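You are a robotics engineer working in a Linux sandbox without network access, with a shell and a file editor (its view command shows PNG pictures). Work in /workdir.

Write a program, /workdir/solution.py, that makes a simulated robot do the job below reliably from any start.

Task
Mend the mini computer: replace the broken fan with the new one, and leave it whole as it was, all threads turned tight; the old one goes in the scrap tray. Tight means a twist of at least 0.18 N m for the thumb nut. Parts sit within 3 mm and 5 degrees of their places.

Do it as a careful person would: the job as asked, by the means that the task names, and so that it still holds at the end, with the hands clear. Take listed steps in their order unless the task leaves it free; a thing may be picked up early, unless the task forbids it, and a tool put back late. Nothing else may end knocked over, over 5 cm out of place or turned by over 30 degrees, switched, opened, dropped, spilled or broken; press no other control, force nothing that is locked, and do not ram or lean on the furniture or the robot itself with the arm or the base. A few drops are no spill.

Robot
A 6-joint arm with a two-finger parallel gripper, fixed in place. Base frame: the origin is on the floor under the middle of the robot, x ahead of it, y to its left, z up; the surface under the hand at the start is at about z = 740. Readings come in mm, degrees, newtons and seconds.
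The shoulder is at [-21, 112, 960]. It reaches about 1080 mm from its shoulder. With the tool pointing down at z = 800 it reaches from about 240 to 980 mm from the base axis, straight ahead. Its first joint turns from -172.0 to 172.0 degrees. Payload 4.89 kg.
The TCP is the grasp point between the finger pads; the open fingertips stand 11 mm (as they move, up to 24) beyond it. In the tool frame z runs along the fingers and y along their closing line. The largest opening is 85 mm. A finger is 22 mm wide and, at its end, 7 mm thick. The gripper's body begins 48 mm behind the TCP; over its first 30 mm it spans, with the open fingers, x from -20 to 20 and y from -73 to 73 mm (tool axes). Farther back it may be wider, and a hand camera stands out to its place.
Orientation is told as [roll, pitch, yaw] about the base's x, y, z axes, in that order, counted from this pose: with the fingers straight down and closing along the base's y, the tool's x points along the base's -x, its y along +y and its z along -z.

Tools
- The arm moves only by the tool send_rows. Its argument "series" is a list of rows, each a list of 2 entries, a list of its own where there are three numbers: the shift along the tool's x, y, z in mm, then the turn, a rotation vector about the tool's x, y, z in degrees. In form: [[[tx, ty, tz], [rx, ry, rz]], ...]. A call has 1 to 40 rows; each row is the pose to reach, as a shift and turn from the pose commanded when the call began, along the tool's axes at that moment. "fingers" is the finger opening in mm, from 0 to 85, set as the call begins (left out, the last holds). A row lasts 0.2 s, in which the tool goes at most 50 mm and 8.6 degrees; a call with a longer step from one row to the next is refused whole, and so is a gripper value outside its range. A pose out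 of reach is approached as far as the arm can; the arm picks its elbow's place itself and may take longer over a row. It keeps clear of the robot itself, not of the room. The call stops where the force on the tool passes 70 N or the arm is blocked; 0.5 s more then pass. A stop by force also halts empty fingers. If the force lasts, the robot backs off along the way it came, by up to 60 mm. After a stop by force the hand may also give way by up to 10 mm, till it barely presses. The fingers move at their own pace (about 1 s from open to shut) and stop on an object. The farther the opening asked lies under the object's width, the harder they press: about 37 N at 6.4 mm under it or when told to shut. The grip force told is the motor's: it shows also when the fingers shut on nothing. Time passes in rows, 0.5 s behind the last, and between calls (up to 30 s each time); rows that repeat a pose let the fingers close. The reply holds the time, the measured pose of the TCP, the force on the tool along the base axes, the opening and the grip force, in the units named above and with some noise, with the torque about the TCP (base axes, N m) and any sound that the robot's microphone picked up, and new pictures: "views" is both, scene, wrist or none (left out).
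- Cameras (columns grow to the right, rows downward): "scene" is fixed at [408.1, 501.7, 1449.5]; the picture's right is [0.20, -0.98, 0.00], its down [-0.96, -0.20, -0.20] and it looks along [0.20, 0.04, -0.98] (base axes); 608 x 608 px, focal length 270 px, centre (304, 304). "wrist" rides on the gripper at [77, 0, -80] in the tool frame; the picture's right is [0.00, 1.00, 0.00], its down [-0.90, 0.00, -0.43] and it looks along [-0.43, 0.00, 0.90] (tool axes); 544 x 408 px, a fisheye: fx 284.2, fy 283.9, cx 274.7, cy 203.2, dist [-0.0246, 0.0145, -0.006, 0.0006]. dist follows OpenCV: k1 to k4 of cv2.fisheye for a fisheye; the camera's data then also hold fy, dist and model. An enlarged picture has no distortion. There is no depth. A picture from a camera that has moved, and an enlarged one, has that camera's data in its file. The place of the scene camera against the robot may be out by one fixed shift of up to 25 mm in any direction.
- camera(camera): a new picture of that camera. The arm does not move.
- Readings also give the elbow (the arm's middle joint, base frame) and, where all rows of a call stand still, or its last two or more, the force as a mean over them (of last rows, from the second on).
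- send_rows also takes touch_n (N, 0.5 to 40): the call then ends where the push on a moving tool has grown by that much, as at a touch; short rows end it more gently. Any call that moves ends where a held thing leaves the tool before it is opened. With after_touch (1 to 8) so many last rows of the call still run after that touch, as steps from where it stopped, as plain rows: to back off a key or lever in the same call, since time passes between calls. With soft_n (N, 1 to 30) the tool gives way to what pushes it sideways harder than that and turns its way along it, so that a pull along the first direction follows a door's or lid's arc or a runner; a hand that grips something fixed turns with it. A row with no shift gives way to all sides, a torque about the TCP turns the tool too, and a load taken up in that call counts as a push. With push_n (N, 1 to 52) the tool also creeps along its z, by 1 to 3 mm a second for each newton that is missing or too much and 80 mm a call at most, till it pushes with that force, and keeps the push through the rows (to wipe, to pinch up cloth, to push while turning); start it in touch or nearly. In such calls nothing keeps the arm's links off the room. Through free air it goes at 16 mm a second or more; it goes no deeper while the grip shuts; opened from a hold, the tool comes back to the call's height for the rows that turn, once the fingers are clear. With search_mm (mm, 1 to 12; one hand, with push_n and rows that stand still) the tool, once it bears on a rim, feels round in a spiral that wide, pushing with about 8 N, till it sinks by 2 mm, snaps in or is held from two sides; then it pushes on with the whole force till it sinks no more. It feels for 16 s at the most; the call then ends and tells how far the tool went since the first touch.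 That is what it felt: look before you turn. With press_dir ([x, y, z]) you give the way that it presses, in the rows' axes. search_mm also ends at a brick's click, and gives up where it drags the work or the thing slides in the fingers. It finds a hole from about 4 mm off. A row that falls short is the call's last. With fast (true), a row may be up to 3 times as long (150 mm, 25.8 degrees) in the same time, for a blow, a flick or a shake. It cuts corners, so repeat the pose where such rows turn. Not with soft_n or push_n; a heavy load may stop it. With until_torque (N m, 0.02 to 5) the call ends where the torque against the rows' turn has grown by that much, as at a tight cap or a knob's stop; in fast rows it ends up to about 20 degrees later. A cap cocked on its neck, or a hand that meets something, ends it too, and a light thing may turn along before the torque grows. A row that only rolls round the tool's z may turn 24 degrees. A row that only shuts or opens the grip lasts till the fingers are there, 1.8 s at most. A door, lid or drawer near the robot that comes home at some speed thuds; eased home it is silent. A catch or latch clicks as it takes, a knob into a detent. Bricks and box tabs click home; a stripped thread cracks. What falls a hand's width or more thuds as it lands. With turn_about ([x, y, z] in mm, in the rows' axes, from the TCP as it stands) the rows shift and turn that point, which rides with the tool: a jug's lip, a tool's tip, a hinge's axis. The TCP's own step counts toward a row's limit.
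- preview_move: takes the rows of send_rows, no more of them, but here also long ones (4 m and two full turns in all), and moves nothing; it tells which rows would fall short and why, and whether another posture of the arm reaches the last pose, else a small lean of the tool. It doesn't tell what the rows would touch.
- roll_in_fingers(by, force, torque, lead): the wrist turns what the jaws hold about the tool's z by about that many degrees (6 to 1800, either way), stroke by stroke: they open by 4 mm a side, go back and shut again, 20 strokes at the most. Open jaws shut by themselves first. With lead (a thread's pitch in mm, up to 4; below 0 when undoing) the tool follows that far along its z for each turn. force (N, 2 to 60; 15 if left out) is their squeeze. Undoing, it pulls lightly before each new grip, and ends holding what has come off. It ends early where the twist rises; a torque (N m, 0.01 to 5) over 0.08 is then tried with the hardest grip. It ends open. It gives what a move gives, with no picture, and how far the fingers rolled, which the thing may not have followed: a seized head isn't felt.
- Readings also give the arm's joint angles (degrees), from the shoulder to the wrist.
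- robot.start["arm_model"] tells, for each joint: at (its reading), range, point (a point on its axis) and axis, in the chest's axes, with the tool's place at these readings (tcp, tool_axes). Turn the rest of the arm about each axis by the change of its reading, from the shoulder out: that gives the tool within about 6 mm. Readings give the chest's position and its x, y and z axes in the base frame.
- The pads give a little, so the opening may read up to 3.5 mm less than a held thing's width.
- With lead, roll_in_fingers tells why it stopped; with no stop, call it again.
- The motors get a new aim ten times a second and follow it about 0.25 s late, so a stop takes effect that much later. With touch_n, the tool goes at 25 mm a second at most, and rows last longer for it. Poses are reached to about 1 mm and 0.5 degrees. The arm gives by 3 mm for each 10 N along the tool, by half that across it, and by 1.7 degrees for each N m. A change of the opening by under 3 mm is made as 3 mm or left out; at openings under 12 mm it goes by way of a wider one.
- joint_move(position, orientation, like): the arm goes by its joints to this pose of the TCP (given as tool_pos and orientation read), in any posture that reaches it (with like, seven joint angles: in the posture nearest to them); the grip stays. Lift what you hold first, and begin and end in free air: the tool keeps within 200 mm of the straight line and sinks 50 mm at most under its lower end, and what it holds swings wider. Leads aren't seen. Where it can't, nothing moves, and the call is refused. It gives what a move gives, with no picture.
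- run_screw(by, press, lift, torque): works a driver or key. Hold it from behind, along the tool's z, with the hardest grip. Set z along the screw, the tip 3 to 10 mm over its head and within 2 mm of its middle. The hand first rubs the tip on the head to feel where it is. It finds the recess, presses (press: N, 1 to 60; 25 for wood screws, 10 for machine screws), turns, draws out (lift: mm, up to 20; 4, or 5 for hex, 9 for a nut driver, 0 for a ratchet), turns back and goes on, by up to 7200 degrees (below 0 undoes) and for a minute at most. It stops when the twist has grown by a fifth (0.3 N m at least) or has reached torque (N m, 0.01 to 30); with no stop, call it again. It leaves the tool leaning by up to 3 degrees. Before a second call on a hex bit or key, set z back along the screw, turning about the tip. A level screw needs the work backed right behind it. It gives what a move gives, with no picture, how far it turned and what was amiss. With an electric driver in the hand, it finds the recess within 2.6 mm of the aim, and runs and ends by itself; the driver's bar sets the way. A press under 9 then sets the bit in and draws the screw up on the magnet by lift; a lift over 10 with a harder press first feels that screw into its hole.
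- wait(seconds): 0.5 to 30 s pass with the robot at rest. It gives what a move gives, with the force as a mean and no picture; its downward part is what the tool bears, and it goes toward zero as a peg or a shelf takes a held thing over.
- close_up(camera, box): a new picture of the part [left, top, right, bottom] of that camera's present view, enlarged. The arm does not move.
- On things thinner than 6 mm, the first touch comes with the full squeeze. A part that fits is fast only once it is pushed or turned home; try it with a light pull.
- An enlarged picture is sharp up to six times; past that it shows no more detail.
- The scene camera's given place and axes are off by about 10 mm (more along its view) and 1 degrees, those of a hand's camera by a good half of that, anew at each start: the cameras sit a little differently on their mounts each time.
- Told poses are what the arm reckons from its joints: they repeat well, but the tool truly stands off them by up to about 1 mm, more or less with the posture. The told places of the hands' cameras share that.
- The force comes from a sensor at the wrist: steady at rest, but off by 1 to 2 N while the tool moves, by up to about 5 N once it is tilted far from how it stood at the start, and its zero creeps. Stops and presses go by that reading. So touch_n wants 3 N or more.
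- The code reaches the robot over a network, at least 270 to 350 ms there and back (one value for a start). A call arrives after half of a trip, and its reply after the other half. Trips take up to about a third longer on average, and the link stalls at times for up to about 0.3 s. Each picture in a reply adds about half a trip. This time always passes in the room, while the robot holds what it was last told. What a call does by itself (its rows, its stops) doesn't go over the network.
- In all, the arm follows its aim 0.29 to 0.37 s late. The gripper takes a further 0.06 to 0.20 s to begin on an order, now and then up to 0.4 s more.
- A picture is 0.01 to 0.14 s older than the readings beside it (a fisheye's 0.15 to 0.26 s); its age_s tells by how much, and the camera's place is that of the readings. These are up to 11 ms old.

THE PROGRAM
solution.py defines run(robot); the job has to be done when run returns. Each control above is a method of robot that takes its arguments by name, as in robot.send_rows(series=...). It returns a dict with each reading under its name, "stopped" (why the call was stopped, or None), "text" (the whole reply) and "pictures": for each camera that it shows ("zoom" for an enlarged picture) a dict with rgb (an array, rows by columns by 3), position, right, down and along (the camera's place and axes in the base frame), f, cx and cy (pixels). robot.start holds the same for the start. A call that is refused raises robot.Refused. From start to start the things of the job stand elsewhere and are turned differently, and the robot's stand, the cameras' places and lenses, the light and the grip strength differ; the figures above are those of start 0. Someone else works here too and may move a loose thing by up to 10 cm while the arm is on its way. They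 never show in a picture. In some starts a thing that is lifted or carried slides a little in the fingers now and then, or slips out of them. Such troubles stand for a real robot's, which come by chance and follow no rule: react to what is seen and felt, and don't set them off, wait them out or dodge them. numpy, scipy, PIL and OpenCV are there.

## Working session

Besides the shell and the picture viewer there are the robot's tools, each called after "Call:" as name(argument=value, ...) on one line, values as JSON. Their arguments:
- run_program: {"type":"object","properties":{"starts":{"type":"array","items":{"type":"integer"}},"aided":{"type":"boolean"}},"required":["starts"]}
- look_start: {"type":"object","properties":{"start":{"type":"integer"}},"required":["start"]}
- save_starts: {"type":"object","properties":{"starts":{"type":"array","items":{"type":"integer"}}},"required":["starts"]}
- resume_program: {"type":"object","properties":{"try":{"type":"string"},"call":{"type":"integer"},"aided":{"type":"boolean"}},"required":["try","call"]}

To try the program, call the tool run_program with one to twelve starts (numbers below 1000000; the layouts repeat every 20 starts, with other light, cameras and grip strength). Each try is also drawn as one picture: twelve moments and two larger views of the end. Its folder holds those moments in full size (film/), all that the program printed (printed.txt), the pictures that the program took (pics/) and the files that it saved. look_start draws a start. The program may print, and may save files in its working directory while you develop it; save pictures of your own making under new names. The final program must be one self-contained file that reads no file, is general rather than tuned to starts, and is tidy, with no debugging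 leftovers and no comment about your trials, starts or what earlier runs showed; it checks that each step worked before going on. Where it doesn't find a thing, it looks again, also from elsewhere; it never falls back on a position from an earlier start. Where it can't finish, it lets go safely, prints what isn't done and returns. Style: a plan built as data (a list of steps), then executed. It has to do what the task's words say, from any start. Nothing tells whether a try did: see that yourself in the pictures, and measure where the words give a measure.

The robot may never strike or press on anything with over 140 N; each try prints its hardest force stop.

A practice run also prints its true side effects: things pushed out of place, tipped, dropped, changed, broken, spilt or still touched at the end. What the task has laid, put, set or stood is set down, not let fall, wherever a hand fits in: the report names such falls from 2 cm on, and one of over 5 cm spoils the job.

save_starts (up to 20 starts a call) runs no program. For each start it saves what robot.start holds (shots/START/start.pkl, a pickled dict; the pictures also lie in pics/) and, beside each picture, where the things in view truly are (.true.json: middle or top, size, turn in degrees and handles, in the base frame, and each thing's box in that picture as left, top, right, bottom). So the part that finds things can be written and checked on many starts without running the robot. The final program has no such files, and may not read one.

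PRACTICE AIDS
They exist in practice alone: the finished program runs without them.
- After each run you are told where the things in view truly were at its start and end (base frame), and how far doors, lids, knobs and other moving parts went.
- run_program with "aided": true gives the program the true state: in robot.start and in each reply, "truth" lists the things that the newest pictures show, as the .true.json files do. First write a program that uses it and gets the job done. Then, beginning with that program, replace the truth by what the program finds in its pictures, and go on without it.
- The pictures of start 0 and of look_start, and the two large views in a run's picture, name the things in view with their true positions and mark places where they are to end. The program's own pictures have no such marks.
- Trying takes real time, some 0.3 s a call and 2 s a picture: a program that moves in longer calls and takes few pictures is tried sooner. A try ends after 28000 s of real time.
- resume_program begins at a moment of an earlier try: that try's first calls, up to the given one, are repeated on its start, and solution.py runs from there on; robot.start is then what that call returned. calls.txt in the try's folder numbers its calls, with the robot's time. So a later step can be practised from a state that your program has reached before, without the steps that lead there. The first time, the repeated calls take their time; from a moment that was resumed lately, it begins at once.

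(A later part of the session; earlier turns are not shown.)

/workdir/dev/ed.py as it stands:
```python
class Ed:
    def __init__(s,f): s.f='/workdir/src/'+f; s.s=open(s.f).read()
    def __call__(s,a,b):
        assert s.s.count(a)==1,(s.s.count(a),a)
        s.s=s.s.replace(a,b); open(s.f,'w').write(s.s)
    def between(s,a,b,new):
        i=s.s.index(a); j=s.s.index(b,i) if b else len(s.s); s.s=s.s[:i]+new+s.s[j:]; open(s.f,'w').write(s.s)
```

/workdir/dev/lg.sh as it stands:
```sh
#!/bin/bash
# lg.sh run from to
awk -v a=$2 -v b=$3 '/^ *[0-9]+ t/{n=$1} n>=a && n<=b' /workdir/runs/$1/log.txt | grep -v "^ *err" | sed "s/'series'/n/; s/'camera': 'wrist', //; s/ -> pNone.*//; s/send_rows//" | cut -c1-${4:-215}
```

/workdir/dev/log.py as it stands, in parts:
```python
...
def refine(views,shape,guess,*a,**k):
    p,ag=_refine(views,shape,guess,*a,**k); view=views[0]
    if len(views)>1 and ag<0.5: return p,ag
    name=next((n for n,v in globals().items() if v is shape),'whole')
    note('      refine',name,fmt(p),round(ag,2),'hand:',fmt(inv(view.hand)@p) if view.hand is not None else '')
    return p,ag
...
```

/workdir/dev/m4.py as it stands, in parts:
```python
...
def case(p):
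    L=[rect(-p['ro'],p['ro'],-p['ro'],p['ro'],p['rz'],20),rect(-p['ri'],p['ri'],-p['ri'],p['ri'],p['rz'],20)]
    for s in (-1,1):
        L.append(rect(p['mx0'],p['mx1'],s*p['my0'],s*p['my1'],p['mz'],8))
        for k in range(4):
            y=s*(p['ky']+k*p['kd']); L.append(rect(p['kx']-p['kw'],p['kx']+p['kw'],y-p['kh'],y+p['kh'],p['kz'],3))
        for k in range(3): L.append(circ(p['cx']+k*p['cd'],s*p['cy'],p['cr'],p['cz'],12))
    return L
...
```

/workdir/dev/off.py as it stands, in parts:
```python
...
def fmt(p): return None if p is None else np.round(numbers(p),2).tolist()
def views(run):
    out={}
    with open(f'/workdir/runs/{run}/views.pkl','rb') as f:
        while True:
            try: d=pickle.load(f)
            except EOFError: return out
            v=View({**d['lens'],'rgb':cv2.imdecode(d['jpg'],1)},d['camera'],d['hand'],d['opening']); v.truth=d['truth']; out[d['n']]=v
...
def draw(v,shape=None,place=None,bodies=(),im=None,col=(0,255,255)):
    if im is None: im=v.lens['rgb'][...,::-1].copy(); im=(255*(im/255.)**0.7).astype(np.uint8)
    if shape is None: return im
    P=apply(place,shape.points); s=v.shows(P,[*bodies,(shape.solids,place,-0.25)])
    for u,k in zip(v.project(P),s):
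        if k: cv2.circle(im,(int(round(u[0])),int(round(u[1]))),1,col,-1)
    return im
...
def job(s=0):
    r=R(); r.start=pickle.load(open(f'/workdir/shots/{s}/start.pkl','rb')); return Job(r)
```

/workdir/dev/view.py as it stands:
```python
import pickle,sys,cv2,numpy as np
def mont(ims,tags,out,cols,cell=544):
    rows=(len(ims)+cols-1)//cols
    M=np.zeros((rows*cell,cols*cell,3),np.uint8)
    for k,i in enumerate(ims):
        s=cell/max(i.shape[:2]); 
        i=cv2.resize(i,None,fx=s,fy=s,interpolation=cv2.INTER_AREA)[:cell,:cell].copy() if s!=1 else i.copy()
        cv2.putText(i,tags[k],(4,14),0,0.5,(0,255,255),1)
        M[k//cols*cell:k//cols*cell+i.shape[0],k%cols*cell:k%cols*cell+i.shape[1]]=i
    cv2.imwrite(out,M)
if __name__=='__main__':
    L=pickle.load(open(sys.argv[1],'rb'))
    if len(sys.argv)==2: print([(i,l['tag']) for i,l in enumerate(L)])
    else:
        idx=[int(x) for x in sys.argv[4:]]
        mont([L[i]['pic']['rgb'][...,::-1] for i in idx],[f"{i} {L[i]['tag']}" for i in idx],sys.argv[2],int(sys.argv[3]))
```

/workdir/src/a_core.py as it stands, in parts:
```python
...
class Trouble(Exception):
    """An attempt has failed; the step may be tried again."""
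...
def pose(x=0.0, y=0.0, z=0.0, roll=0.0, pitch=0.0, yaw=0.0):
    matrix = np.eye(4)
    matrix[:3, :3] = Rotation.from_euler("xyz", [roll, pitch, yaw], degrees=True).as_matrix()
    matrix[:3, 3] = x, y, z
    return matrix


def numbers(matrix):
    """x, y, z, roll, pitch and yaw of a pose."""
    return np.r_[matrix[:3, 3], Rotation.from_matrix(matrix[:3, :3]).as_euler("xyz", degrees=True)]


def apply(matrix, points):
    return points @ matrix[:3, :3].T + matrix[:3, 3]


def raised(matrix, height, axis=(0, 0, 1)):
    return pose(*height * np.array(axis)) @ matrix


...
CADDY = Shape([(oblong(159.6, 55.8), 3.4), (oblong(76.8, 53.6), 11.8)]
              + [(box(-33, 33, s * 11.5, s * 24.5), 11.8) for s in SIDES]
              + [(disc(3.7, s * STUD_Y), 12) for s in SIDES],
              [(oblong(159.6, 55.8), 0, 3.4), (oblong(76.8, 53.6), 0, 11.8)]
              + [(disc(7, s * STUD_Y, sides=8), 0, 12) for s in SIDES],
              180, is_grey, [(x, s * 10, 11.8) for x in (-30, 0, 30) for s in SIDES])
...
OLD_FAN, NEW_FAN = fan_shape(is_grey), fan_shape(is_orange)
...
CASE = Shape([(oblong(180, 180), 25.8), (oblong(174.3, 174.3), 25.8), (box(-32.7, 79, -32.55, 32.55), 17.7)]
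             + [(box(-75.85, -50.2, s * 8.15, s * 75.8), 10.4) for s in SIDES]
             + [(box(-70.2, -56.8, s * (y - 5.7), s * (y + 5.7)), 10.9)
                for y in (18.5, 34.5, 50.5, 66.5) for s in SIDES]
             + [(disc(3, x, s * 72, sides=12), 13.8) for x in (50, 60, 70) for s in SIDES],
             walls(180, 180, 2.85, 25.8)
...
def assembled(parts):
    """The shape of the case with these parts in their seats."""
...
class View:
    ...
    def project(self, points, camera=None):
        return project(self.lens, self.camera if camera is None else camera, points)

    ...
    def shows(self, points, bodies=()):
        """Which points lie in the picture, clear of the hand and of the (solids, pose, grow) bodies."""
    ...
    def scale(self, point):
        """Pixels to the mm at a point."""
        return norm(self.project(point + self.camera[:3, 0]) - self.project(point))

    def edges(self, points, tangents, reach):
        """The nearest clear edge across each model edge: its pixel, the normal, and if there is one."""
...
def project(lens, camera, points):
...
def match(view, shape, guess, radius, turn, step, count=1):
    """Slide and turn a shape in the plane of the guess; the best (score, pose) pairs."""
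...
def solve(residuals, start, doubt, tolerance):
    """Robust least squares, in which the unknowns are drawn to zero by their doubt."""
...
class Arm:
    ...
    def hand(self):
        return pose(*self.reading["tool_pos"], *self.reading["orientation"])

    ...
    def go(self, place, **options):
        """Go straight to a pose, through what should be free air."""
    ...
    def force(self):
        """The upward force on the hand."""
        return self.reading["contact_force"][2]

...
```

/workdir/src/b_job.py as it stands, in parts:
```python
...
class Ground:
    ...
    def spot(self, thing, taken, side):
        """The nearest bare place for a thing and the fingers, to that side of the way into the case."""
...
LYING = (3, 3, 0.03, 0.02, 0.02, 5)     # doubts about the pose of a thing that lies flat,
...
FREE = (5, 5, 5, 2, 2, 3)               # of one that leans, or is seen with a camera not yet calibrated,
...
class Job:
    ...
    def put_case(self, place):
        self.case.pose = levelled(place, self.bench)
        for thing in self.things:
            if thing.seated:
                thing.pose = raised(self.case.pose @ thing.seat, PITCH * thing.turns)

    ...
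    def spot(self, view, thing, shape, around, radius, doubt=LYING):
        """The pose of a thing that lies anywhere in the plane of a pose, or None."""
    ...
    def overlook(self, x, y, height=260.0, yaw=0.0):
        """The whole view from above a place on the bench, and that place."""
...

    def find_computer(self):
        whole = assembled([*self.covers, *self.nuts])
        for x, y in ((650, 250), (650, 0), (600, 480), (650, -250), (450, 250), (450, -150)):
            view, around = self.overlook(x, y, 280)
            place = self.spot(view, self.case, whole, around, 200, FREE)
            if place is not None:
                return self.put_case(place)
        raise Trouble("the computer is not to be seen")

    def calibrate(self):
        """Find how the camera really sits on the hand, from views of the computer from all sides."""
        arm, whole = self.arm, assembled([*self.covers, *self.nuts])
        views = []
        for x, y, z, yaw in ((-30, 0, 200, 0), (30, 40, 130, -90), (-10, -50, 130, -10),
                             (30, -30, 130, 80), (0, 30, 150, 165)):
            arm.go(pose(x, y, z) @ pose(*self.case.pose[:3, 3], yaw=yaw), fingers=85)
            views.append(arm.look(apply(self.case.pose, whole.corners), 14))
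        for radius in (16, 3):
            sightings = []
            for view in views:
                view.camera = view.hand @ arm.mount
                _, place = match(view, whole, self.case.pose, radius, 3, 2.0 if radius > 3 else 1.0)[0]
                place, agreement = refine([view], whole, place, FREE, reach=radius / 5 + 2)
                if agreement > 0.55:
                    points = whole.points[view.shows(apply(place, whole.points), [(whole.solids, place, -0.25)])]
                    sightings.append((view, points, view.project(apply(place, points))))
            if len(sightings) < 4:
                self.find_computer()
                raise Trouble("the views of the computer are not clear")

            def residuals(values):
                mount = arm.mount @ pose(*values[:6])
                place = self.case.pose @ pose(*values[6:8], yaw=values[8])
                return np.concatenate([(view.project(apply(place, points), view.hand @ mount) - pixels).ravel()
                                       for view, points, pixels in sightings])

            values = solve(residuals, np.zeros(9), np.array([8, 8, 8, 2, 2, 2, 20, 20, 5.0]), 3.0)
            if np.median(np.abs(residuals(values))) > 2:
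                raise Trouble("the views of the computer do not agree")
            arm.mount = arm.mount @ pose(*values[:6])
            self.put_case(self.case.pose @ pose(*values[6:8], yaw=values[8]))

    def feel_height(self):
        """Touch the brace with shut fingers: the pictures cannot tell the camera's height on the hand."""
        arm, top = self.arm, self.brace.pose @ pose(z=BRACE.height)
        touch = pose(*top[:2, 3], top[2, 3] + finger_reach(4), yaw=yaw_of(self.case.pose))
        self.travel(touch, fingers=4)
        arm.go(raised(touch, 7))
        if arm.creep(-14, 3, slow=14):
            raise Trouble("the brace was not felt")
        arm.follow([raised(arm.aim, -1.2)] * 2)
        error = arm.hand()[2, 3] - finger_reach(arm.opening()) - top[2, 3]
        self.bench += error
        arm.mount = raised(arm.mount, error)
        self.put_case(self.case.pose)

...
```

```bash
cd /workdir; for r in 19 26; do grep "refine whole" runs/022_start$r/log.txt | sed -n 1,13p | cut -c1-100; echo; done; for r in 20 21 22 23 24 25 27 28 29 30; do awk '/##### calib/{p=1} /##### feel/{p=0} p&&/refine whole/{match($0,/\] [0-9.]+ hand/); printf "%s ",substr($0,RSTART+2,RLENGTH-7)} END{print ""}' runs/022_start$r/log.txt; done
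cat > /tmp/a.py <<'E'
import sys; sys.path.insert(0,'/workdir/dev')
from off import *
ims=[]
for r in ('022_start19','022_start26'):
    V=views(r); ks=sorted(V)[:6]
    for k in (ks[0],ks[2],ks[4]):
        ims.append(cv2.resize(V[k].lens['rgb'][...,::-1],(480,400)))
cv2.imwrite('/tmp/m.png',np.vstack([np.hstack(ims[:3]),np.hstack(ims[3:])]))
E
python3 /tmp/a.py
```

```text
      refine whole [635.67, 196.53, 750.09, -0.97, -0.38, 0.08] 0.75 hand: [35.27, -53.17, -269.91, 
      refine whole [636.05, 205.98, 745.21, 2.9, 0.98, 1.66] 0.37 hand: [35.65, -43.72, -274.79, 2.9
      refine whole [655.15, 195.67, 746.72, 1.22, -0.69, 0.67] 0.36 hand: [54.75, -54.03, -273.28, 1
      refine whole [629.08, 194.49, 738.24, 2.55, 0.73, 179.83] 0.31 hand: [28.68, -55.21, -281.76, 
      refine whole [637.24, 188.01, 743.78, 4.69, 0.68, 2.96] 0.37 hand: [36.84, -61.69, -276.22, 4.
      refine whole [636.62, 177.85, 745.31, -2.15, 1.08, -1.62] 0.38 hand: [36.22, -71.85, -274.69, 
      refine whole [635.04, 198.01, 750.47, -0.61, -0.24, 0.07] 0.81 hand: [29.54, 1.41, -189.63, -0
      refine whole [632.6, 198.77, 742.74, -0.67, 2.29, -0.08] 0.35 hand: [38.3, -33.15, -127.25, -0
      refine whole [637.71, 203.76, 742.39, 0.48, 0.4, 2.57] 0.26 hand: [1.97, 57.98, -127.31, 0.48,
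      refine whole [634.75, 201.53, 741.41, 1.04, 1.64, 0.25] 0.3 hand: [29.33, 36.03, -129.01, 1.2,
      refine whole [637.89, 199.91, 745.78, 0.44, 1.07, 0.22] 0.56 hand: [-8.65, 25.01, -144.32, 0.4
      refine whole [635.2, 196.69, 750.0, -0.91, -0.16, 0.04] 0.72 hand: [35.84, -53.15, -270.08, -0
      refine whole [638.4, 203.79, 740.37, 6.39, -0.03, 3.39] 0.37 hand: [39.06, -46.04, -279.69, 6.

      refine whole [675.3, 296.65, 748.36, -0.33, 0.31, 0.17] 0.81 hand: [75.0, 46.65, -271.64, -0.3
      refine whole [667.46, 297.88, 740.76, -1.48, -2.11, -179.36] 0.37 hand: [67.16, 47.88, -279.24
      refine whole [693.99, 297.2, 744.02, 0.88, 2.98, 0.53] 0.35 hand: [93.69, 47.2, -275.98, 0.88,
      refine whole [675.82, 287.55, 745.28, -0.5, 0.94, 0.22] 0.45 hand: [75.52, 37.55, -274.72, -0.
      refine whole [675.63, 302.64, 745.58, 0.92, 1.02, 0.73] 0.52 hand: [75.33, 52.64, -274.42, 0.9
      refine whole [740.26, 302.14, 737.26, 0.52, 0.06, 0.51] 0.35 hand: [139.96, 52.14, -282.74, 0.
      refine whole [679.18, 298.7, 745.14, -0.16, -0.63, 0.39] 0.53 hand: [33.98, 1.8, -194.96, -0.1
      refine whole [684.25, 308.43, 746.32, 0.56, 1.46, 0.1] 0.48 hand: [28.45, -20.0, -123.64, 0.66
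      refine whole [676.18, 301.34, 747.28, 0.25, 1.13, 0.68] 0.64 hand: [1.35, 55.35, -121.92, 0.31
      refine whole [684.85, 291.88, 740.77, 0.92, 1.82, 0.12] 0.35 hand: [21.32, 23.55, -129.74, 1.0
      refine whole [692.49, 299.15, 740.33, -0.34, 0.07, -2.52] 0.24 hand: [-23.79, 22.19, -149.91, 
      refine whole [675.22, 296.73, 748.67, -0.52, 0.53, 0.15] 0.78 hand: [75.47, 47.37, -271.12, -0
      refine whole [672.17, 294.78, 733.25, 0.59, -0.33, -179.59] 0.43 hand: [72.45, 45.45, -286.54,

0.93 0.88 0.95 0.89 0.96 0.93 0.89 0.96 0.9 0.96 
0.93 0.88 0.91 0.88 0.91 0.92 0.88 0.92 0.88 0.92 
0.95 0.89 0.95 0.9 0.96 0.95 0.89 0.95 0.9 0.96 
0.96 0.89 0.95 0.91 0.97 0.96 0.9 0.95 0.92 0.97 
0.95 0.93 0.96 0.91 0.93 0.95 0.93 0.96 0.92 0.93 
0.87 0.36 0.68 0.95 0.6 0.94 0.88 0.95 0.95 0.95 
0.93 0.5 0.81 0.87 0.58 0.93 0.89 0.92 0.89 0.93 
0.95 0.9 0.93 0.89 0.97 0.95 0.91 0.94 0.91 0.97 
0.95 0.83 0.95 0.93 0.98 0.95 0.84 0.96 0.94 0.98 
0.94 0.91 0.95 0.93 0.64 0.94 0.92 0.95 0.93 0.92 
```

View /tmp/m.png

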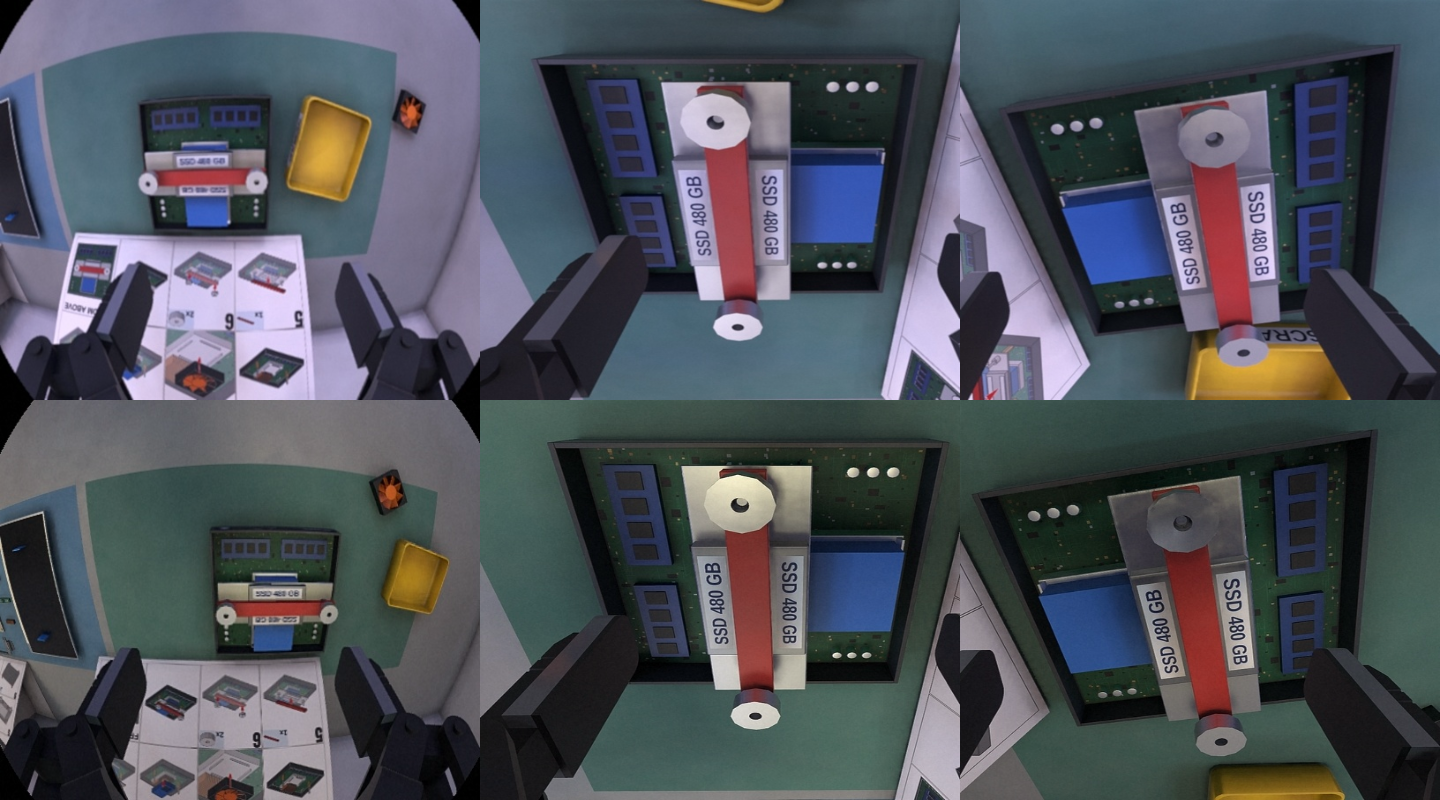

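```bash
cd /workdir && cat > /tmp/e.py <<'E'
import sys,re; sys.path.insert(0,'/workdir/dev')
from ed import Ed
e=Ed('b_job.py')
e.between('    def find_computer(','    def feel_height(','''    def find_computer(self):
        whole = assembled([*self.covers, *self.nuts])
        for x, y in ((650, 250), (650, 0), (600, 480), (650, -250), (450, 250), (450, -150)):
            view, around = self.overlook(x, y, 280)
            for error in (0, 12, -12):
                place = self.spot(view, self.case, whole, raised(around, error), 200, FREE)
                if place is not None:
                    return self.put_case(place)
        raise Trouble("the computer is not to be seen")

    def fit_mount(self, views, whole, radius, errors):
        """Correct the camera's place on the hand, and that of the case; gives how many views were of use."""
        arm, sightings = self.arm, []
        for view in views:
            view.camera = view.hand @ arm.mount
            _, place = max((match(view, whole, raised(self.case.pose, error), radius, 3, 1 + radius / 30)[0]
                            for error in errors), key=lambda pair: pair[0])
            for reach in (4, 2):
                place, agreement = refine([view], whole, place, FREE, reach=reach)
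            if agreement > 0.65:
                points = whole.points[view.shows(apply(place, whole.points), [(whole.solids, place, -0.25)])]
                sightings.append((view, points, view.project(apply(place, points))))

        def residuals(values):
            mount, place = arm.mount @ pose(*values[:6]), self.case.pose @ pose(*values[6:8], yaw=values[8])
            return np.concatenate([(view.project(apply(place, points), view.hand @ mount) - pixels).ravel()
                                   for view, points, pixels in sightings])

        if len(sightings) < 2:
            return 0
        values = solve(residuals, np.zeros(9), np.array([8, 8, 8, 2, 2, 2, 20, 20, 5.0]), 3.0)
        if np.median(np.abs(residuals(values))) > 2:
            return 0
        arm.mount = arm.mount @ pose(*values[:6])
        self.put_case(self.case.pose @ pose(*values[6:8], yaw=values[8]))
        return len(sightings)

    def calibrate(self):
        """Find how the camera really sits on the hand, from views of the computer from all sides."""
        arm, whole = self.arm, assembled([*self.covers, *self.nuts])
        views = []
        for x, y, z, yaw in ((-30, 0, 200, 0), (30, 40, 130, -90), (-10, -50, 130, -10),
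                             (30, -30, 130, 80), (0, 30, 150, 165)):
            arm.go(pose(x, y, z) @ pose(*self.case.pose[:3, 3], yaw=yaw), fingers=85)
            views.append(arm.look(apply(self.case.pose, whole.corners), 14))
        self.fit_mount(views, whole, 36, range(-24, 25, 4))
        if self.fit_mount(views, whole, 4, [0]) < 4:
            self.find_computer()
            raise Trouble("the views of the computer do not agree")

''')
E
python3 /tmp/e.py; cat > /tmp/a.py <<'E'
import sys; sys.path.insert(0,'/workdir/dev')
from off import *
from multiprocessing import Pool
def one(r):
    V=views(r); ks=sorted(V)[:6]; out=[]; rng=np.random.default_rng(int(r.split('start')[1]))
    m0=inv(V[ks[0]].hand)@V[ks[0]].camera
    for k in range(3):
        j=job(0); j.arm.mount=m0@pose(*(rng.normal(size=6)*(4,4,7,.5,.5,.5)*(k>0)))
        j.arm.go=lambda *a,**k:None; j.rise=lambda:None
        it=iter(ks)
        def look(*a):
            v=V[next(it)]; v.camera=v.hand@j.arm.mount; return v
        j.arm.look=look; t=time.time(); start=j.arm.mount
        try:
            j.find_computer(); t1=time.time()-t; j.calibrate(); out.append((np.round(numbers(j.arm.mount)[:3],1).tolist(),np.round(j.case.pose[:2,3],1).tolist(),'err',np.round((start-j.arm.mount)[:3,3]).tolist(),round(t1),round(time.time()-t)))
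        except Exception as e: out.append(repr(e))
    return r,out
for r,o in Pool(2).imap(one,[f'022_start{k}' for k in (19,26,25,27,30,20,29)]):
    print(r); [print('  ',x) for x in o]
E
OMP_NUM_THREADS=1 python3 /tmp/a.py
```

```text
022_start19
   ([-74.0, -1.8, 69.2], [637.5, 200.1], 'err', [-4.0, 1.0, 10.0], 0, 3)
   ([-74.0, -1.8, 69.2], [637.5, 200.1], 'err', [-4.0, 3.0, 5.0], 1, 3)
   ([-74.0, -1.8, 69.2], [637.5, 200.1], 'err', [-0.0, 2.0, -4.0], 0, 3)
022_start26
   ([-67.0, 0.1, 69.1], [687.9, 300.1], 'err', [-11.0, -0.0, 10.0], 1, 3)
   ([-67.0, 0.2, 69.1], [687.9, 300.1], 'err', [-8.0, -1.0, 1.0], 1, 3)
   ([-67.0, 0.1, 69.1], [687.9, 300.1], 'err', [-13.0, 5.0, 18.0], 0, 3)
022_start25
   ([-71.3, 3.6, 70.1], [738.1, 300.1], 'err', [-4.0, -5.0, 9.0], 0, 3)
   ([-71.3, 3.6, 70.1], [738.1, 300.1], 'err', [0.0, -0.0, -6.0], 1, 3)
   ([-71.3, 3.6, 70.1], [738.1, 300.1], 'err', [-5.0, -1.0, 7.0], 1, 3)
022_start27
   ([-79.9, 4.1, 88.9], [638.2, 249.4], 'err', [4.0, -3.0, -10.0], 1, 3)
   ([-79.9, 4.1, 88.9], [638.2, 249.4], 'err', [6.0, -4.0, -5.0], 1, 3)
   ([-79.9, 4.1, 88.9], [638.2, 249.4], 'err', [4.0, -11.0, -13.0], 0, 3)
022_start30
   ([-70.1, 2.9, 72.7], [637.4, 250.6], 'err', [-8.0, -4.0, 6.0], 0, 3)
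   ([-70.1, 2.9, 72.7], [637.4, 250.6], 'err', [-2.0, -8.0, 8.0], 0, 3)
   ([-70.1, 3.0, 72.7], [637.4, 250.6], 'err', [-5.0, -2.0, 2.0], 0, 3)
022_start20
   ([-72.4, -5.0, 78.5], [638.4, 250.1], 'err', [-3.0, 4.0, 0.0], 1, 3)
   ([-72.4, -5.0, 78.5], [638.4, 250.1], 'err', [-9.0, 1.0, 5.0], 1, 3)
   ([-72.4, -5.0, 78.5], [638.4, 250.1], 'err', [-11.0, 2.0, 6.0], 1, 3)
022_start29
   ([-73.7, 2.7, 82.0], [637.8, 300.1], 'err', [-5.0, -3.0, -3.0], 0, 3)
   ([-73.7, 2.7, 82.0], [637.8, 300.1], 'err', [-3.0, -2.0, -7.0], 1, 3)
   ([-73.7, 2.7, 82.0], [637.8, 300.1], 'err', [-13.0, -10.0, -7.0], 0, 3)
```

```bash
cd /workdir && dev/lg.sh 022_start23 214 231 235 | grep -v "^ *true" | sed 's/ T\[[^]]*\]//; s/stopped in row \([0-9]*\): the force.*/STOP\1/'
```

```text
 214 tNone close_up {'box': [205, 199, 369, 327]}
      refine OLD_FAN [737.94, 300.46, 781.23, -0.0, -0.35, -0.17] 0.86 hand: [0.59, -0.04, -26.86, -0.2, -0.46, -0.07]
      refine OLD_FAN [737.46, 300.45, 781.69, 0.2, 0.1, 0.02] 0.83 hand: [0.1, -0.04, -26.41, -0.0, -0.0, 0.12]
 215 t536.3  {n: 10, 'touch_n': 3.5, 'end': [44.0, -0.0, 15.2, -0.1, -0.1, -0.0]} -> p[693.5, 300.0, 792.5] o[0.2, 0.1, -0.1] F[0.1, 0.1, -0.7] w50.0 g33.1 j14.3 
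DROP broken fan row 9 of 119 [-44.34, -0.24, 25.83, 0.2, 0.1, 0.14]
 216 t538.4  {n: 1, 'fingers': 56, 'end': [0.0, 0.0, 0.0, -0.0, -0.0, -0.0]} -> p[693.5, 300.0, 792.6] o[-0.1, -0.3, -0.1] F[0.04, 0.2, -0.2] w56.0 g0.0 j14.5 
 217 t539.9  {n: 1, 'fingers': 40, 'end': [0.0, 0.0, 0.0, -0.0, -0.0, -0.0]} -> p[693.5, 300.0, 792.8] o[-0.1, -0.3, -0.1] F[-0.13, 0.15, 0.31] w50.4 g35.0 j14.5 
 218 tNone close_up {'box': [204, 199, 369, 326]}
      refine OLD_FAN [686.17, 297.89, 765.42, -0.34, 0.22, -0.17] 0.25 hand: [-7.47, -2.07, -27.35, -0.24, 0.52, -0.07]
      refine OLD_FAN [684.5, 296.85, 768.35, 0.07, 7.3, 1.43] 0.36 hand: [-9.12, -3.12, -24.41, 0.18, 7.59, 1.55]
      refine OLD_FAN [685.74, 302.78, 763.81, 0.01, -5.01, -4.94] 0.55 hand: [-7.92, 2.82, -28.95, 0.09, -4.7, -4.84]
      refine OLD_FAN [686.76, 296.56, 768.09, 0.26, 13.85, 2.42] 0.28 hand: [-6.86, -3.41, -24.68, 0.37, 14.15, 2.55]
      refine OLD_FAN [686.79, 302.51, 763.96, -0.61, -13.01, 1.69] 0.24 hand: [-6.87, 2.55, -28.8, -0.5, -12.71, 1.76]
      refine OLD_FAN [689.1, 299.53, 760.51, -0.52, -6.4, -1.77] 0.39 hand: [-4.57, -0.42, -32.27, -0.43, -6.1, -1.68]
      refine OLD_FAN [688.36, 303.15, 762.98, 1.7, 4.04, -2.99] 0.49 hand: [-5.3, 3.19, -29.78, 1.79, 4.34, -2.88]
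      refine OLD_FAN [688.06, 301.97, 761.23, -0.31, -7.79, -5.08] 0.57 hand: [-5.61, 2.01, -31.54, -0.23, -7.48, -4.99]
      refine OLD_FAN [690.47, 301.57, 762.72, 0.74, 10.87, -3.98] 0.35 hand: [-3.19, 1.62, -30.06, 0.82, 11.18, -3.87]
      refine OLD_FAN [691.38, 300.91, 757.9, 0.37, -16.75, -1.05] 0.38 hand: [-2.31, 0.97, -34.89, 0.47, -16.45, -0.97]
      refine OLD_FAN [688.3, 299.79, 759.42, -1.19, -6.71, -1.51] 0.42 hand: [-5.38, -0.16, -33.35, -1.1, -6.41, -1.42]
      refine OLD_FAN [690.63, 299.67, 760.68, 0.17, 4.64, -4.73] 0.44 hand: [-3.04, -0.28, -32.1, 0.24, 4.95, -4.63]
      refine OLD_FAN [693.21, 300.82, 755.96, 0.26, -14.83, -4.86] 0.94 hand: [-0.49, 0.88, -36.83, 0.34, -14.53, -4.78]
 219 t543.1  {n: 7, 'touch_n': 5, 'end': [0.0, 0.0, -18.4, -0.0, -0.0, -0.0]} -> p[693.5, 300.1, 810.5] o[-0.1, -0.3, -0.1] F[-0.5, -0.2, -0.6] w50.4 g35.2 j14.5 
 220 t552.9  {n: 40, 'touch_n': 3.5, 'end': [83.0, 93.8, 17.0, -0.9, 14.5, 0.0]} -> p[610.7, 394.8, 793.8] o[0.7, 14.5, 0.0] F[0.1, -0.4, -1.3] w50.4 g34.3 j21.4 
 221 t562.2  {n: 40, 'touch_n': 3.5, 'end': [-58.1, 134.4, -28.4, 0.0, -0.0, -0.0]} -> p[675.1, 528.2, 808.9] o[0.7, 14.5, 0.1] F[-0.9, -0.1, -1.4] w50.4 g34.6 j28.1 
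 222 t570.2  {n: 31, 'touch_n': 3.5, 'end': [-136.5, 1.3, -40.5, -8.3, -16.4, -7.4]} -> p[817.2, 528.3, 814.0] o[10.0, -2.6, 5.6] F[-0.7, -0.1, -0.6] w50.4 g34.7 j18.9 
 223 tNone close_up {'box': [111, 75, 428, 308]}
      refine TRAY [807.56, 529.73, 740.28, 0.0, 0.0, -90.06] 0.93 hand: [-12.79, -10.38, -72.52, -1.59, -10.2, -95.75]
 224 t572.9  {n: 4, 'touch_n': 3.5, 'end': [-0.0, -2.1, 13.8, -0.1, -0.2, 0.0]} -> p[817.8, 529.1, 800.4] o[10.0, -2.6, 5.6] F[-0.5, 0.0, 0.0] w50.4 g34.9 j18.9 
 225 t574.7  {n: 14, 'touch_n': 3, 'end': [1.2, -4.3, 24.7, 0.0, -0.0, 0.0]} -> p[818.1, 529.2, 790.6] o[10.0, -2.6, 5.6] F[-0.3, -0.2, 0.8] w50.4 g34.6 j18.9 STOP5
TROUBLE Trouble('the broken fan has not come down where it should')
 226 t576.9  {n: 6, 'touch_n': 5, 'end': [-0.4, 1.6, -9.1, 0.0, -0.0, 0.0]} -> p[817.9, 529.3, 799.8] o[10.0, -2.6, 5.6] F[-0.5, -0.1, -1.3] w50.4 g34.9 j18.9 
 227 tNone close_up {'box': [219, 180, 365, 315]}
      refine OLD_FAN [818.39, 536.68, 763.58, 10.92, -16.03, -1.59] 0.9 hand: [-0.43, 0.9, -36.95, 0.33, -14.48, -4.63]
 228 t579.4  {n: 4, 'touch_n': 3.5, 'end': [-0.6, 2.4, -13.9, 0.0, 0.0, 0.2]} -> p[817.8, 529.1, 814.1] o[10.0, -2.6, 5.6] F[-0.4, -0.4, -1.2] w50.4 g34.2 j18.9 
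 229 tNone close_up {'box': [110, 75, 427, 308]}
      refine TRAY [807.48, 529.99, 740.28, 0.0, 0.0, -90.02] 0.94 hand: [-13.52, -10.86, -72.49, -1.6, -10.2, -95.7]
 230 t582.1  {n: 4, 'touch_n': 3.5, 'end': [0.7, -2.1, 13.8, -0.0, -0.0, -0.0]} -> p[817.6, 528.9, 800.4] o[10.0, -2.6, 5.6] F[-0.5, -0.1, -0.1] w50.4 g34.6 j18.9 
 231 t584.0  {n: 14, 'touch_n': 3, 'end': [1.2, -4.3, 24.6, 0.0, 0.0, -0.0]} -> p[817.8, 529.2, 790.3] o[10.0, -2.5, 5.6] F[-0.7, -0.1, 0.5] w50.4 g34.4 j18.9 STOP5
TROUBLE Trouble('the broken fan has not come down where it should')
```

```bash
cd /workdir && cat > dev/lg2.sh <<'E'
#!/bin/bash
/workdir/dev/lg.sh $1 $2 $3 400 | sed "s/ T\[[^]]*\]//; s/stopped in row \([0-9]*\): the force.*/STOP\1/; s/stopped in row \([0-9]*\): the held.*/LEFT\1/; s/, 'end': \[[^]]*\]//; s/tNone //; s/'touch_n'/touch/; s/{'box.*//" | awk '/refine/{match($0,/\] [0-9.]+ hand/); if (substr($0,RSTART+2,RLENGTH-7)+0<MIN) next} {print}' MIN=${4:-0.5} | cut -c1-175
E
chmod +x dev/lg2.sh; dev/lg2.sh 022_start25 196 198; dev/lg2.sh 022_start25 212 219 0.7;  dev/lg2.sh 022_start25 314 341 0.6 | awk '!/refine/||++k<9'; echo; dev/lg2.sh 022_start28 307 311 0.3
```

```text
 196 t523.8  {n: 40, touch: 3.5} -> p[600.6, 391.8, 778.6] o[0.0, -0.1, -0.1] F[0.6, 0.1, 7.3] w30.4 g0.2 j24.4 STOP9
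 197 t525.8  {n: 1, 'fingers': 60.0} -> p[599.7, 391.2, 777.4] o[0.0, 0.0, -0.1] F[0.27, 0.43, 0.58] w60.0 g0.0 j24.5 
 198 t529.9  {n: 16, touch: 5} -> p[600.2, 391.1, 853.3] o[0.0, 0.0, -0.1] F[-0.1, 0.3, 0.3] w60.0 g0.1 j24.4 
TROUBLE Trouble('the broken fan has slipped out of the fingers')
===== astray broken fan state 198 mount [-71.34, 3.57, 70.45, 154.86, -0.41, 89.98] bench 740.36 case [738.06, 300.43, 740.36, 0.0, 0.0, 0.02]
 212 t557.2  {n: 5, touch: 5} -> p[601.0, 392.7, 771.9] o[0.0, 0.4, -0.2] F[-0.3, 0.4, -0.4] w50.0 g37.9 j24.6 
 213 close_up 
        true broken fan (600.0, 392.0, 753.0) -90.0 0
      refine OLD_FAN [600.5, 392.74, 744.99, 0.08, -0.22, -0.06] 0.81 hand: [-0.32, 0.04, -26.91, 0.08, -0.62, 0.14]
      refine OLD_FAN [599.84, 392.71, 745.65, 0.0, 0.4, -0.1] 0.72 hand: [-0.97, 0.0, -26.26, 0.0, -0.0, 0.1]
 214 t566.8  {n: 40, touch: 3.5} -> p[653.9, 528.5, 771.6] o[0.0, -0.1, 0.3] F[-0.6, 0.7, -0.3] w50.0 g38.0 j31.7 
 215 t575.2  {n: 33, touch: 3.5} -> p[808.3, 528.6, 801.5] o[3.0, -4.1, -0.3] F[-0.6, 1.0, 0.0] w50.0 g37.7 j26.8 
 216 close_up 
        true broken fan (809.0, 529.0, 779.0) -90.0 6
      refine TRAY [807.61, 530.32, 740.36, -0.0, -0.0, 90.06] 0.99 hand: [-5.07, -1.47, -60.94, 4.12, 2.97, 90.36]
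 217 t577.1  {n: 2, touch: 3.5} -> p[808.2, 529.6, 801.5] o[3.0, -4.1, -0.3] F[-0.9, 0.8, 0.1] w50.0 g38.2 j26.9 
 218 t579.6  {n: 17, touch: 3} -> p[808.6, 530.3, 777.9] o[3.0, -4.1, -0.3] F[0.0, 0.6, 1.0] w50.0 g37.8 j26.9 STOP8
TROUBLE Trouble('the broken fan has not come down where it should')
 219 t581.3  {n: 4, touch: 5} -> p[808.6, 530.1, 781.0] o[3.0, -4.1, -0.3] F[0.1, 1.5, -0.6] w50.0 g37.7 j26.9 
 314 close_up 
      refine CADDY [552.32, 48.19, 740.33, 0.0, 0.01, -0.15] 0.78 hand: [-0.38, -0.51, -114.97, -0.2, 0.01, -0.15]
 315 t790.0  {n: 5} -> p[552.6, 48.3, 792.1] o[0.2, 0.0, 0.0] F[0.0, 1.1, 0.2] w64.0 g0.2 j-10.2 
 316 t791.4  {n: 2} -> p[552.6, 48.3, 792.2] o[0.2, 0.0, 0.0] F[-0.1, 0.7, 0.4] w64.0 g0.0 j-10.2 
 317 t792.9  {n: 2} -> p[552.6, 48.3, 791.4] o[-0.3, 0.0, -0.5] F[0.5, 0.5, 0.5] w64.0 g0.1 j-9.4 
 318 t795.5  {n: 8, touch: 4} -> p[552.1, 48.1, 765.7] o[-0.3, 0.0, -0.5] F[-0.4, 0.9, 0.5] w64.0 g0.1 j-9.4 
 319 t797.1  {n: 1, 'fingers': 44.0} -> p[552.1, 48.0, 765.7] o[-0.3, 0.0, -0.5] F[-0.33, 0.83, 0.32] w44.1 g0.1 j-9.4 
 320 t798.8  {n: 1, 'fingers': 64.0} -> p[552.1, 48.0, 765.7] o[-0.3, 0.0, -0.5] F[-0.33, 0.81, 0.29] w64.0 g0.1 j-9.4 
TROUBLE Trouble('the fingers have not closed on the drive caddy')
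 321 t803.3  {n: 18, touch: 5} -> p[551.9, 48.4, 854.8] o[-0.3, 0.0, -0.5] F[-0.3, 1.1, -0.1] w64.0 g0.1 j-9.5 
 322 t805.0  {n: 4, 'fingers': 64} -> p[553.0, 48.0, 855.6] o[0.2, 0.0, 0.0] F[0.1, 1.1, -0.2] w64.0 g0.0 j-10.2 
 323 close_up 
        true drive caddy (637.0, -7.0, 746.0) 174.0 0
 324 t807.8  {n: 6, 'fingers': 85} -> p[502.5, 48.4, 959.4] o[0.2, -0.1, 0.0] F[0.0, 0.5, -0.2] w84.7 g0.1 j-11.4 
 325 camera {'camera': 'wrist'}
      refine CADDY [636.78, -6.97, 740.36, 0.0, -0.0, -5.82] 0.73 hand: [133.9, -56.14, -219.08, -0.21, 0.08, -5.82]
      refine CADDY [630.42, -6.4, 740.36, 0.0, -0.0, -5.79] 0.61 hand: [127.54, -55.56, -219.07, -0.21, 0.08, -5.79]
      refine CADDY [641.93, -7.39, 740.36, 0.0, -0.0, -5.76] 0.6 hand: [139.04, -56.55, -219.08, -0.21, 0.08, -5.76]
TROUBLE Trouble('the drive caddy was not where it had been')
 326 t811.8  {n: 8, 'fingers': 64} -> p[637.1, -6.5, 855.6] o[0.2, 0.0, -5.7] F[-0.1, 0.8, 0.2] w64.0 g0.1 j-8.4 
 327 close_up 
      refine CADDY [636.71, -6.69, 740.34, -0.0, 0.0, -5.78] 0.61 hand: [-0.37, -0.63, -115.26, -0.2, 0.0, -0.08]
 328 t814.3  {n: 5} -> p[637.3, -6.3, 792.3] o[0.2, 0.0, -5.7] F[0.2, 0.9, 0.0] w64.0 g0.1 j-8.5 
 329 t815.7  {n: 2} -> p[636.2, -6.5, 792.2] o[-0.3, -0.1, -5.7] F[0.4, 0.6, 0.1] w64.0 g0.0 j-8.3 
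 330 t817.0  {n: 2} -> p[637.4, -6.4, 791.5] o[0.2, 0.0, -5.7] F[0.4, 0.7, 0.4] w64.0 g0.0 j-8.4 
 331 t819.7  {n: 8, touch: 4} -> p[637.3, -6.6, 765.5] o[0.2, 0.0, -5.7] F[0.0, 1.2, 0.4] w64.0 g0.1 j-8.4 
 332 t821.2  {n: 1, 'fingers': 44.0} -> p[637.3, -6.6, 765.8] o[0.2, -0.1, -5.7] F[-0.27, 1.04, 0.68] w54.0 g39.4 j-8.4 
 333 t823.2  {n: 5, touch: 5} -> p[636.7, -6.2, 773.0] o[0.2, 0.0, -5.7] F[-0.1, 1.2, -0.8] w54.0 g39.3 j-8.4 
 334 close_up 
        true drive caddy (637.0, -6.0, 753.0) 174.0 0
      refine CADDY [636.72, -6.15, 746.59, -0.0, -0.33, -5.69] 0.84 hand: [0.02, -0.04, -26.41, -0.2, -0.33, 0.01]
 335 t825.2  {n: 1, touch: 5} -> p[636.6, -7.6, 773.7] o[0.2, 0.0, -5.7] F[-0.5, 1.3, -1.2] w54.0 g39.6 j-8.5 
 336 t834.2  {n: 40, touch: 3.5} -> p[552.2, 96.9, 773.7] o[0.2, 0.4, 0.2] F[-0.1, 0.5, -1.5] w54.0 g39.1 j-4.7 
 337 t843.4  {n: 40, touch: 3.5} -> p[551.7, 295.2, 774.0] o[0.2, 0.4, 0.2] F[-0.3, 1.1, -1.3] w54.0 g39.7 j17.1 
 338 t853.4  {n: 40, touch: 3.5} -> p[738.3, 300.6, 810.2] o[0.3, 0.3, 3.4] F[-0.3, 1.1, -1.5] w54.0 g39.4 j10.0 
 339 t859.3  {n: 26, touch: 3.5} -> p[738.5, 300.4, 838.5] o[0.3, 0.3, 75.5] F[0.2, 1.3, -0.2] w44.1 g0.1 j-62.0 LEFT21
 340 t860.8  {n: 1, 'fingers': 64.0} -> p[738.5, 300.4, 838.5] o[0.3, 0.3, 75.4] F[0.25, 1.03, -0.29] w64.0 g0.0 j-61.9 
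 341 t862.5  {n: 4, touch: 5} -> p[738.1, 300.5, 856.6] o[0.3, 0.3, 75.4] F[-0.2, 1.4, -0.1] w64.0 g0.0 j-61.9 
TROUBLE Trouble('the drive caddy has slipped out of the fingers')
===== astray drive caddy state 341 mount [-71.34, 3.57, 70.45, 154.86, -0.41, 89.98] bench 740.36 case [738.15, 300.39, 740.36, 0.0, 0.0, 0.06]

 307 t778.2  {n: 14, touch: 3.5} -> p[636.6, 199.1, 807.4] o[0.7, 1.2, 0.1] F[-1.0, -0.4, -0.2] w50.0 g28.9 j5.9 
 308 close_up 
        true new fan (637.0, 200.0, 790.0) -90.0 1
      refine CASE [639.55, 199.89, 739.21, 0.0, -0.0, -0.08] 0.47 hand: [4.38, -0.05, -68.12, -0.7, -1.2, -0.17]
 309 t782.4  {n: 13, touch: 5} -> p[636.7, 199.2, 854.9] o[0.7, 1.1, 0.1] F[-0.6, -0.5, -0.4] w50.0 g29.1 j5.9 
 310 t784.5  {n: 5} -> p[588.5, 199.8, 878.9] o[0.0, 0.2, 0.1] F[0.0, -0.5, -0.2] w50.0 g29.2 j6.8 
 311 camera {'camera': 'wrist'}
        true new fan (589.0, 200.0, 862.0) -90.0 0
      refine CASE [637.81, 199.97, 739.22, 0.0, -0.0, -0.05] 0.89 hand: [49.8, 0.08, -139.51, 0.0, -0.2, -0.15]
      refine CASE [637.78, 183.98, 739.22, 0.0, -0.0, -0.03] 0.6 hand: [49.74, -15.91, -139.51, 0.0, -0.2, -0.13]
      refine CASE [640.25, 202.62, 739.22, -0.0, -0.0, 2.33] 0.42 hand: [52.24, 2.73, -139.5, -0.01, -0.2, 2.23]
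      refine CASE [633.65, 200.13, 739.22, -0.0, 0.0, 90.14] 0.44 hand: [45.63, 0.25, -139.53, -0.2, 0.0, 90.04]
TROUBLE Trouble('the computer is not where it was')
```

```bash
cd /workdir && cat > dev/astray.py <<'E'
import sys,re,glob,math
for f in sorted(sum([glob.glob(f'/workdir/runs/{a}_start*/log.txt') for a in sys.argv[1:]],[])):
    true={}; n=0; ags=[]
    for l in open(f):
        m=re.match(r' *(\d+) t',l)
        if m: n=int(m[1])
        m=re.match(r' +true (.*) \((.*)\) (\S+) (\S+)',l)
        if m: true[m[1].split()[-1] if 'fan' not in m[1] else m[1]]=(eval(m[2]),m[3],m[4])
        if l.startswith('===== astray'): ags=[]
        m=re.match(r' +refine \w+ \[.*?\] ([\d.]+)',l)
        if m: ags.append(float(m[1]))
        m=re.match(r'ASTRAY (.*?) \[(.*?)\] tilt (\S+) centre \[(.*)\] cpu (.*)',l)
        if m:
            t=true.get(m[1].split()[-1] if 'fan' not in m[1] else m[1]); c=[float(x) for x in m[4].split()]; p=eval(m[2])
            print(f.split('/')[-2][4:],n,m[1][:8],'z',round(p[2]-740),'rp',round(p[3]),round(p[4]),'true tilt',t and t[2],'err',t and round(math.dist(c,t[0]),1),'ag',max(ags or [0]),'cpu',m[5])
E
python3 dev/astray.py 022 | awk '{printf "%s | ",$0; if(NR%2==0)print ""}' | sed 's/start//g; s/true tilt/tt/g'
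```

```text
20 130 brace z 26 rp -1 -19 tt 19 err 0.4 ag 1.0 cpu 4.1 | 20 294 brace z 0 rp 0 0 tt 0 err 0.9 ag 1.0 cpu 2.9 | 
21 146 drive ca z 0 rp 0 0 tt 0 err 1.0 ag 0.64 cpu 3.4 | 21 209 broken f z 0 rp 0 0 tt 0 err 0.5 ag 0.9 cpu 3.7 | 
21 247 new fan z 0 rp 0 0 tt 0 err 1.1 ag 0.86 cpu 3.7 | 21 312 drive ca z 0 rp 0 0 tt 0 err 0.4 ag 0.65 cpu 2.0 | 
21 354 brace z 0 rp 0 0 tt 0 err 0.2 ag 0.99 cpu 3.1 | 22 194 broken f z 20 rp 0 3 tt 4 err 0.7 ag 0.87 cpu 5.2 | 
22 233 new fan z 1 rp 0 0 tt 0 err 1.1 ag 0.84 cpu 3.6 | 22 300 drive ca z 1 rp 0 0 tt 0 err 0.9 ag 0.69 cpu 2.0 | 
22 344 brace z 16 rp 0 -11 tt 11 err 1.0 ag 1.0 cpu 3.8 | 23 129 brace z 48 rp -1 0 tt 0 err 0.6 ag 0.92 cpu 4.0 | 
23 186 air duct z 16 rp 0 -18 tt 18 err 0.7 ag 0.96 cpu 3.9 | 23 268 broken f z 3 rp 0 0 tt 0 err 0.6 ag 0.96 cpu 3.4 | 
23 312 air duct z 0 rp 0 0 tt 0 err 0.9 ag 1.0 cpu 3.6 | 24 151 drive ca z 0 rp 0 0 tt 0 err 1.0 ag 0.73 cpu 2.1 | 
24 272 drive ca z 0 rp 0 0 tt 0 err 1.7 ag 0.71 cpu 1.9 | 25 128 brace z 0 rp 0 0 tt 0 err 0.7 ag 0.99 cpu 3.0 | 
25 203 broken f z 0 rp 0 0 tt 0 err 1.3 ag 0.93 cpu 3.9 | 25 248 new fan z 0 rp 0 0 tt 0 err 1.0 ag 0.88 cpu 3.7 | 
25 289 air duct z 0 rp 0 0 tt 0 err 0.4 ag 1.0 cpu 3.8 | 25 347 drive ca z 64 rp 0 0 tt 0 err 0.4 ag 0.8 cpu 6.6 | 
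25 389 brace z 48 rp -2 0 tt 0 err 205.1 ag 0.88 cpu 3.7 | 27 128 brace z 1 rp 0 0 tt 0 err 0.8 ag 1.0 cpu 2.8 | 
27 169 drive ca z 35 rp 0 -1 tt 0 err 0.9 ag 0.71 cpu 4.6 | 27 231 broken f z 1 rp 0 0 tt 0 err 1.2 ag 0.92 cpu 3.6 | 
27 297 air duct z 18 rp 2 -20 tt 20 err 0.7 ag 0.98 cpu 3.5 | 28 130 brace z 59 rp -43 -40 tt 18 err 49.2 ag 0.61 cpu 7.6 | 
28 138 brace z 24 rp 2 -18 tt 18 err 0.3 ag 0.97 cpu 4.3 | 28 179 drive ca z 34 rp 0 -1 tt 0 err 1.7 ag 0.75 cpu 4.4 | 
28 217 air duct z 14 rp 0 -16 tt 16 err 1.0 ag 0.97 cpu 4.0 | 28 256 broken f z -1 rp 0 0 tt 0 err 0.5 ag 0.95 cpu 4.8 | 
28 294 new fan z -1 rp 0 0 tt 0 err 0.5 ag 0.78 cpu 3.7 | 28 370 drive ca z -1 rp 0 0 tt 0 err 1.1 ag 0.7 cpu 2.0 | 
28 411 brace z -1 rp 0 0 tt 0 err 0.8 ag 0.99 cpu 3.1 | 29 132 brace z 47 rp 1 -2 tt 2 err 0.2 ag 0.97 cpu 3.7 | 
29 229 new fan z 0 rp 0 0 tt 0 err 1.1 ag 0.85 cpu 3.6 | 29 294 drive ca z 0 rp 0 0 tt 0 err 0.7 ag 0.75 cpu 2.1 | 
29 337 brace z 0 rp 0 0 tt 0 err 0.8 ag 1.0 cpu 3.0 | 30 133 brace z -1 rp 0 0 tt 0 err 1.0 ag 1.0 cpu 2.9 | 
30 235 new fan z -1 rp 0 0 tt 0 err 1.0 ag 0.84 cpu 3.5 | 30 302 drive ca z -1 rp 0 0 tt 0 err 0.8 ag 0.7 cpu 2.1 | 
30 344 brace z -1 rp 0 0 tt 0 err 0.9 ag 1.0 cpu 3.2 | 
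```

```bash
cd /workdir && grep -h "true red brace" runs/022_start28/log.txt | head -3; grep "DROP brace" runs/022_start28/log.txt | head -1; cat > /tmp/a.py <<'E'
import sys; sys.path.insert(0,'/workdir/dev')
from off import *
def show(v,sh,p,b=()):
    im=draw(v); P=apply(p,sh.points); s=v.shows(P,[*b,(sh.solids,p,-0.25)])
    sc=v.scale(p[:3,3]); px,ac,cl=v.edges(P[s],sh.tangents[s]@p[:3,:3].T,2.0); u=v.project(P[s])
    ok=cl&(np.abs(((u-px)*ac).sum(1))<max(.9,sh.blur*sc))
    for q,k in zip(u,ok): cv2.circle(im,(int(round(q[0])),int(round(q[1]))),1,(0,255,0) if k else (0,0,255),-1)
    return cv2.resize(im,(700,round(700*im.shape[0]/im.shape[1])))[:620]
def pad(i): return np.pad(i,((0,620-len(i)),(0,0),(0,0)))
V=views('022_start28'); v=V[308]; b=[(NEW_FAN.solids,v.hand@pose(z=-25.5),1.5)]
p=pose(639.55,199.89,739.21,yaw=-.08); a=show(v,CASE,p,b)
print([ (fmt(x[0]),round(x[1],2)) for x in (refine([v],CASE,pose(638,200,739.21),d,b) for d in (LYING,FREE,(3,3,.5,.2,.2,5)))])
V=views('022_start25'); v=V[327]; c=show(v,CADDY,pose(636.71,-6.69,740.34,yaw=-5.78))
cv2.imwrite('/tmp/m.png',np.hstack([pad(a),pad(c)]))
E
python3 /tmp/a.py
```

```text
        true red brace (638.0, 200.0, 792.0) -90.0 0
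        true red brace (638.0, 200.0, 817.0) -90.0 0
        true red brace (537.0, 200.0, 768.0) -179.0 18
DROP brace row 30 of 113 [-29.51, -0.49, 56.22, -0.2, 0.1, 0.16]
[([637.66, 199.9, 739.2, 0.0, 0.0, -0.06], np.float64(0.96)), ([637.66, 199.89, 739.12, 0.04, 0.03, -0.07], np.float64(0.95)), ([637.66, 199.89, 739.12, 0.03, 0.03, -0.07], np.float64(0.95))]
```

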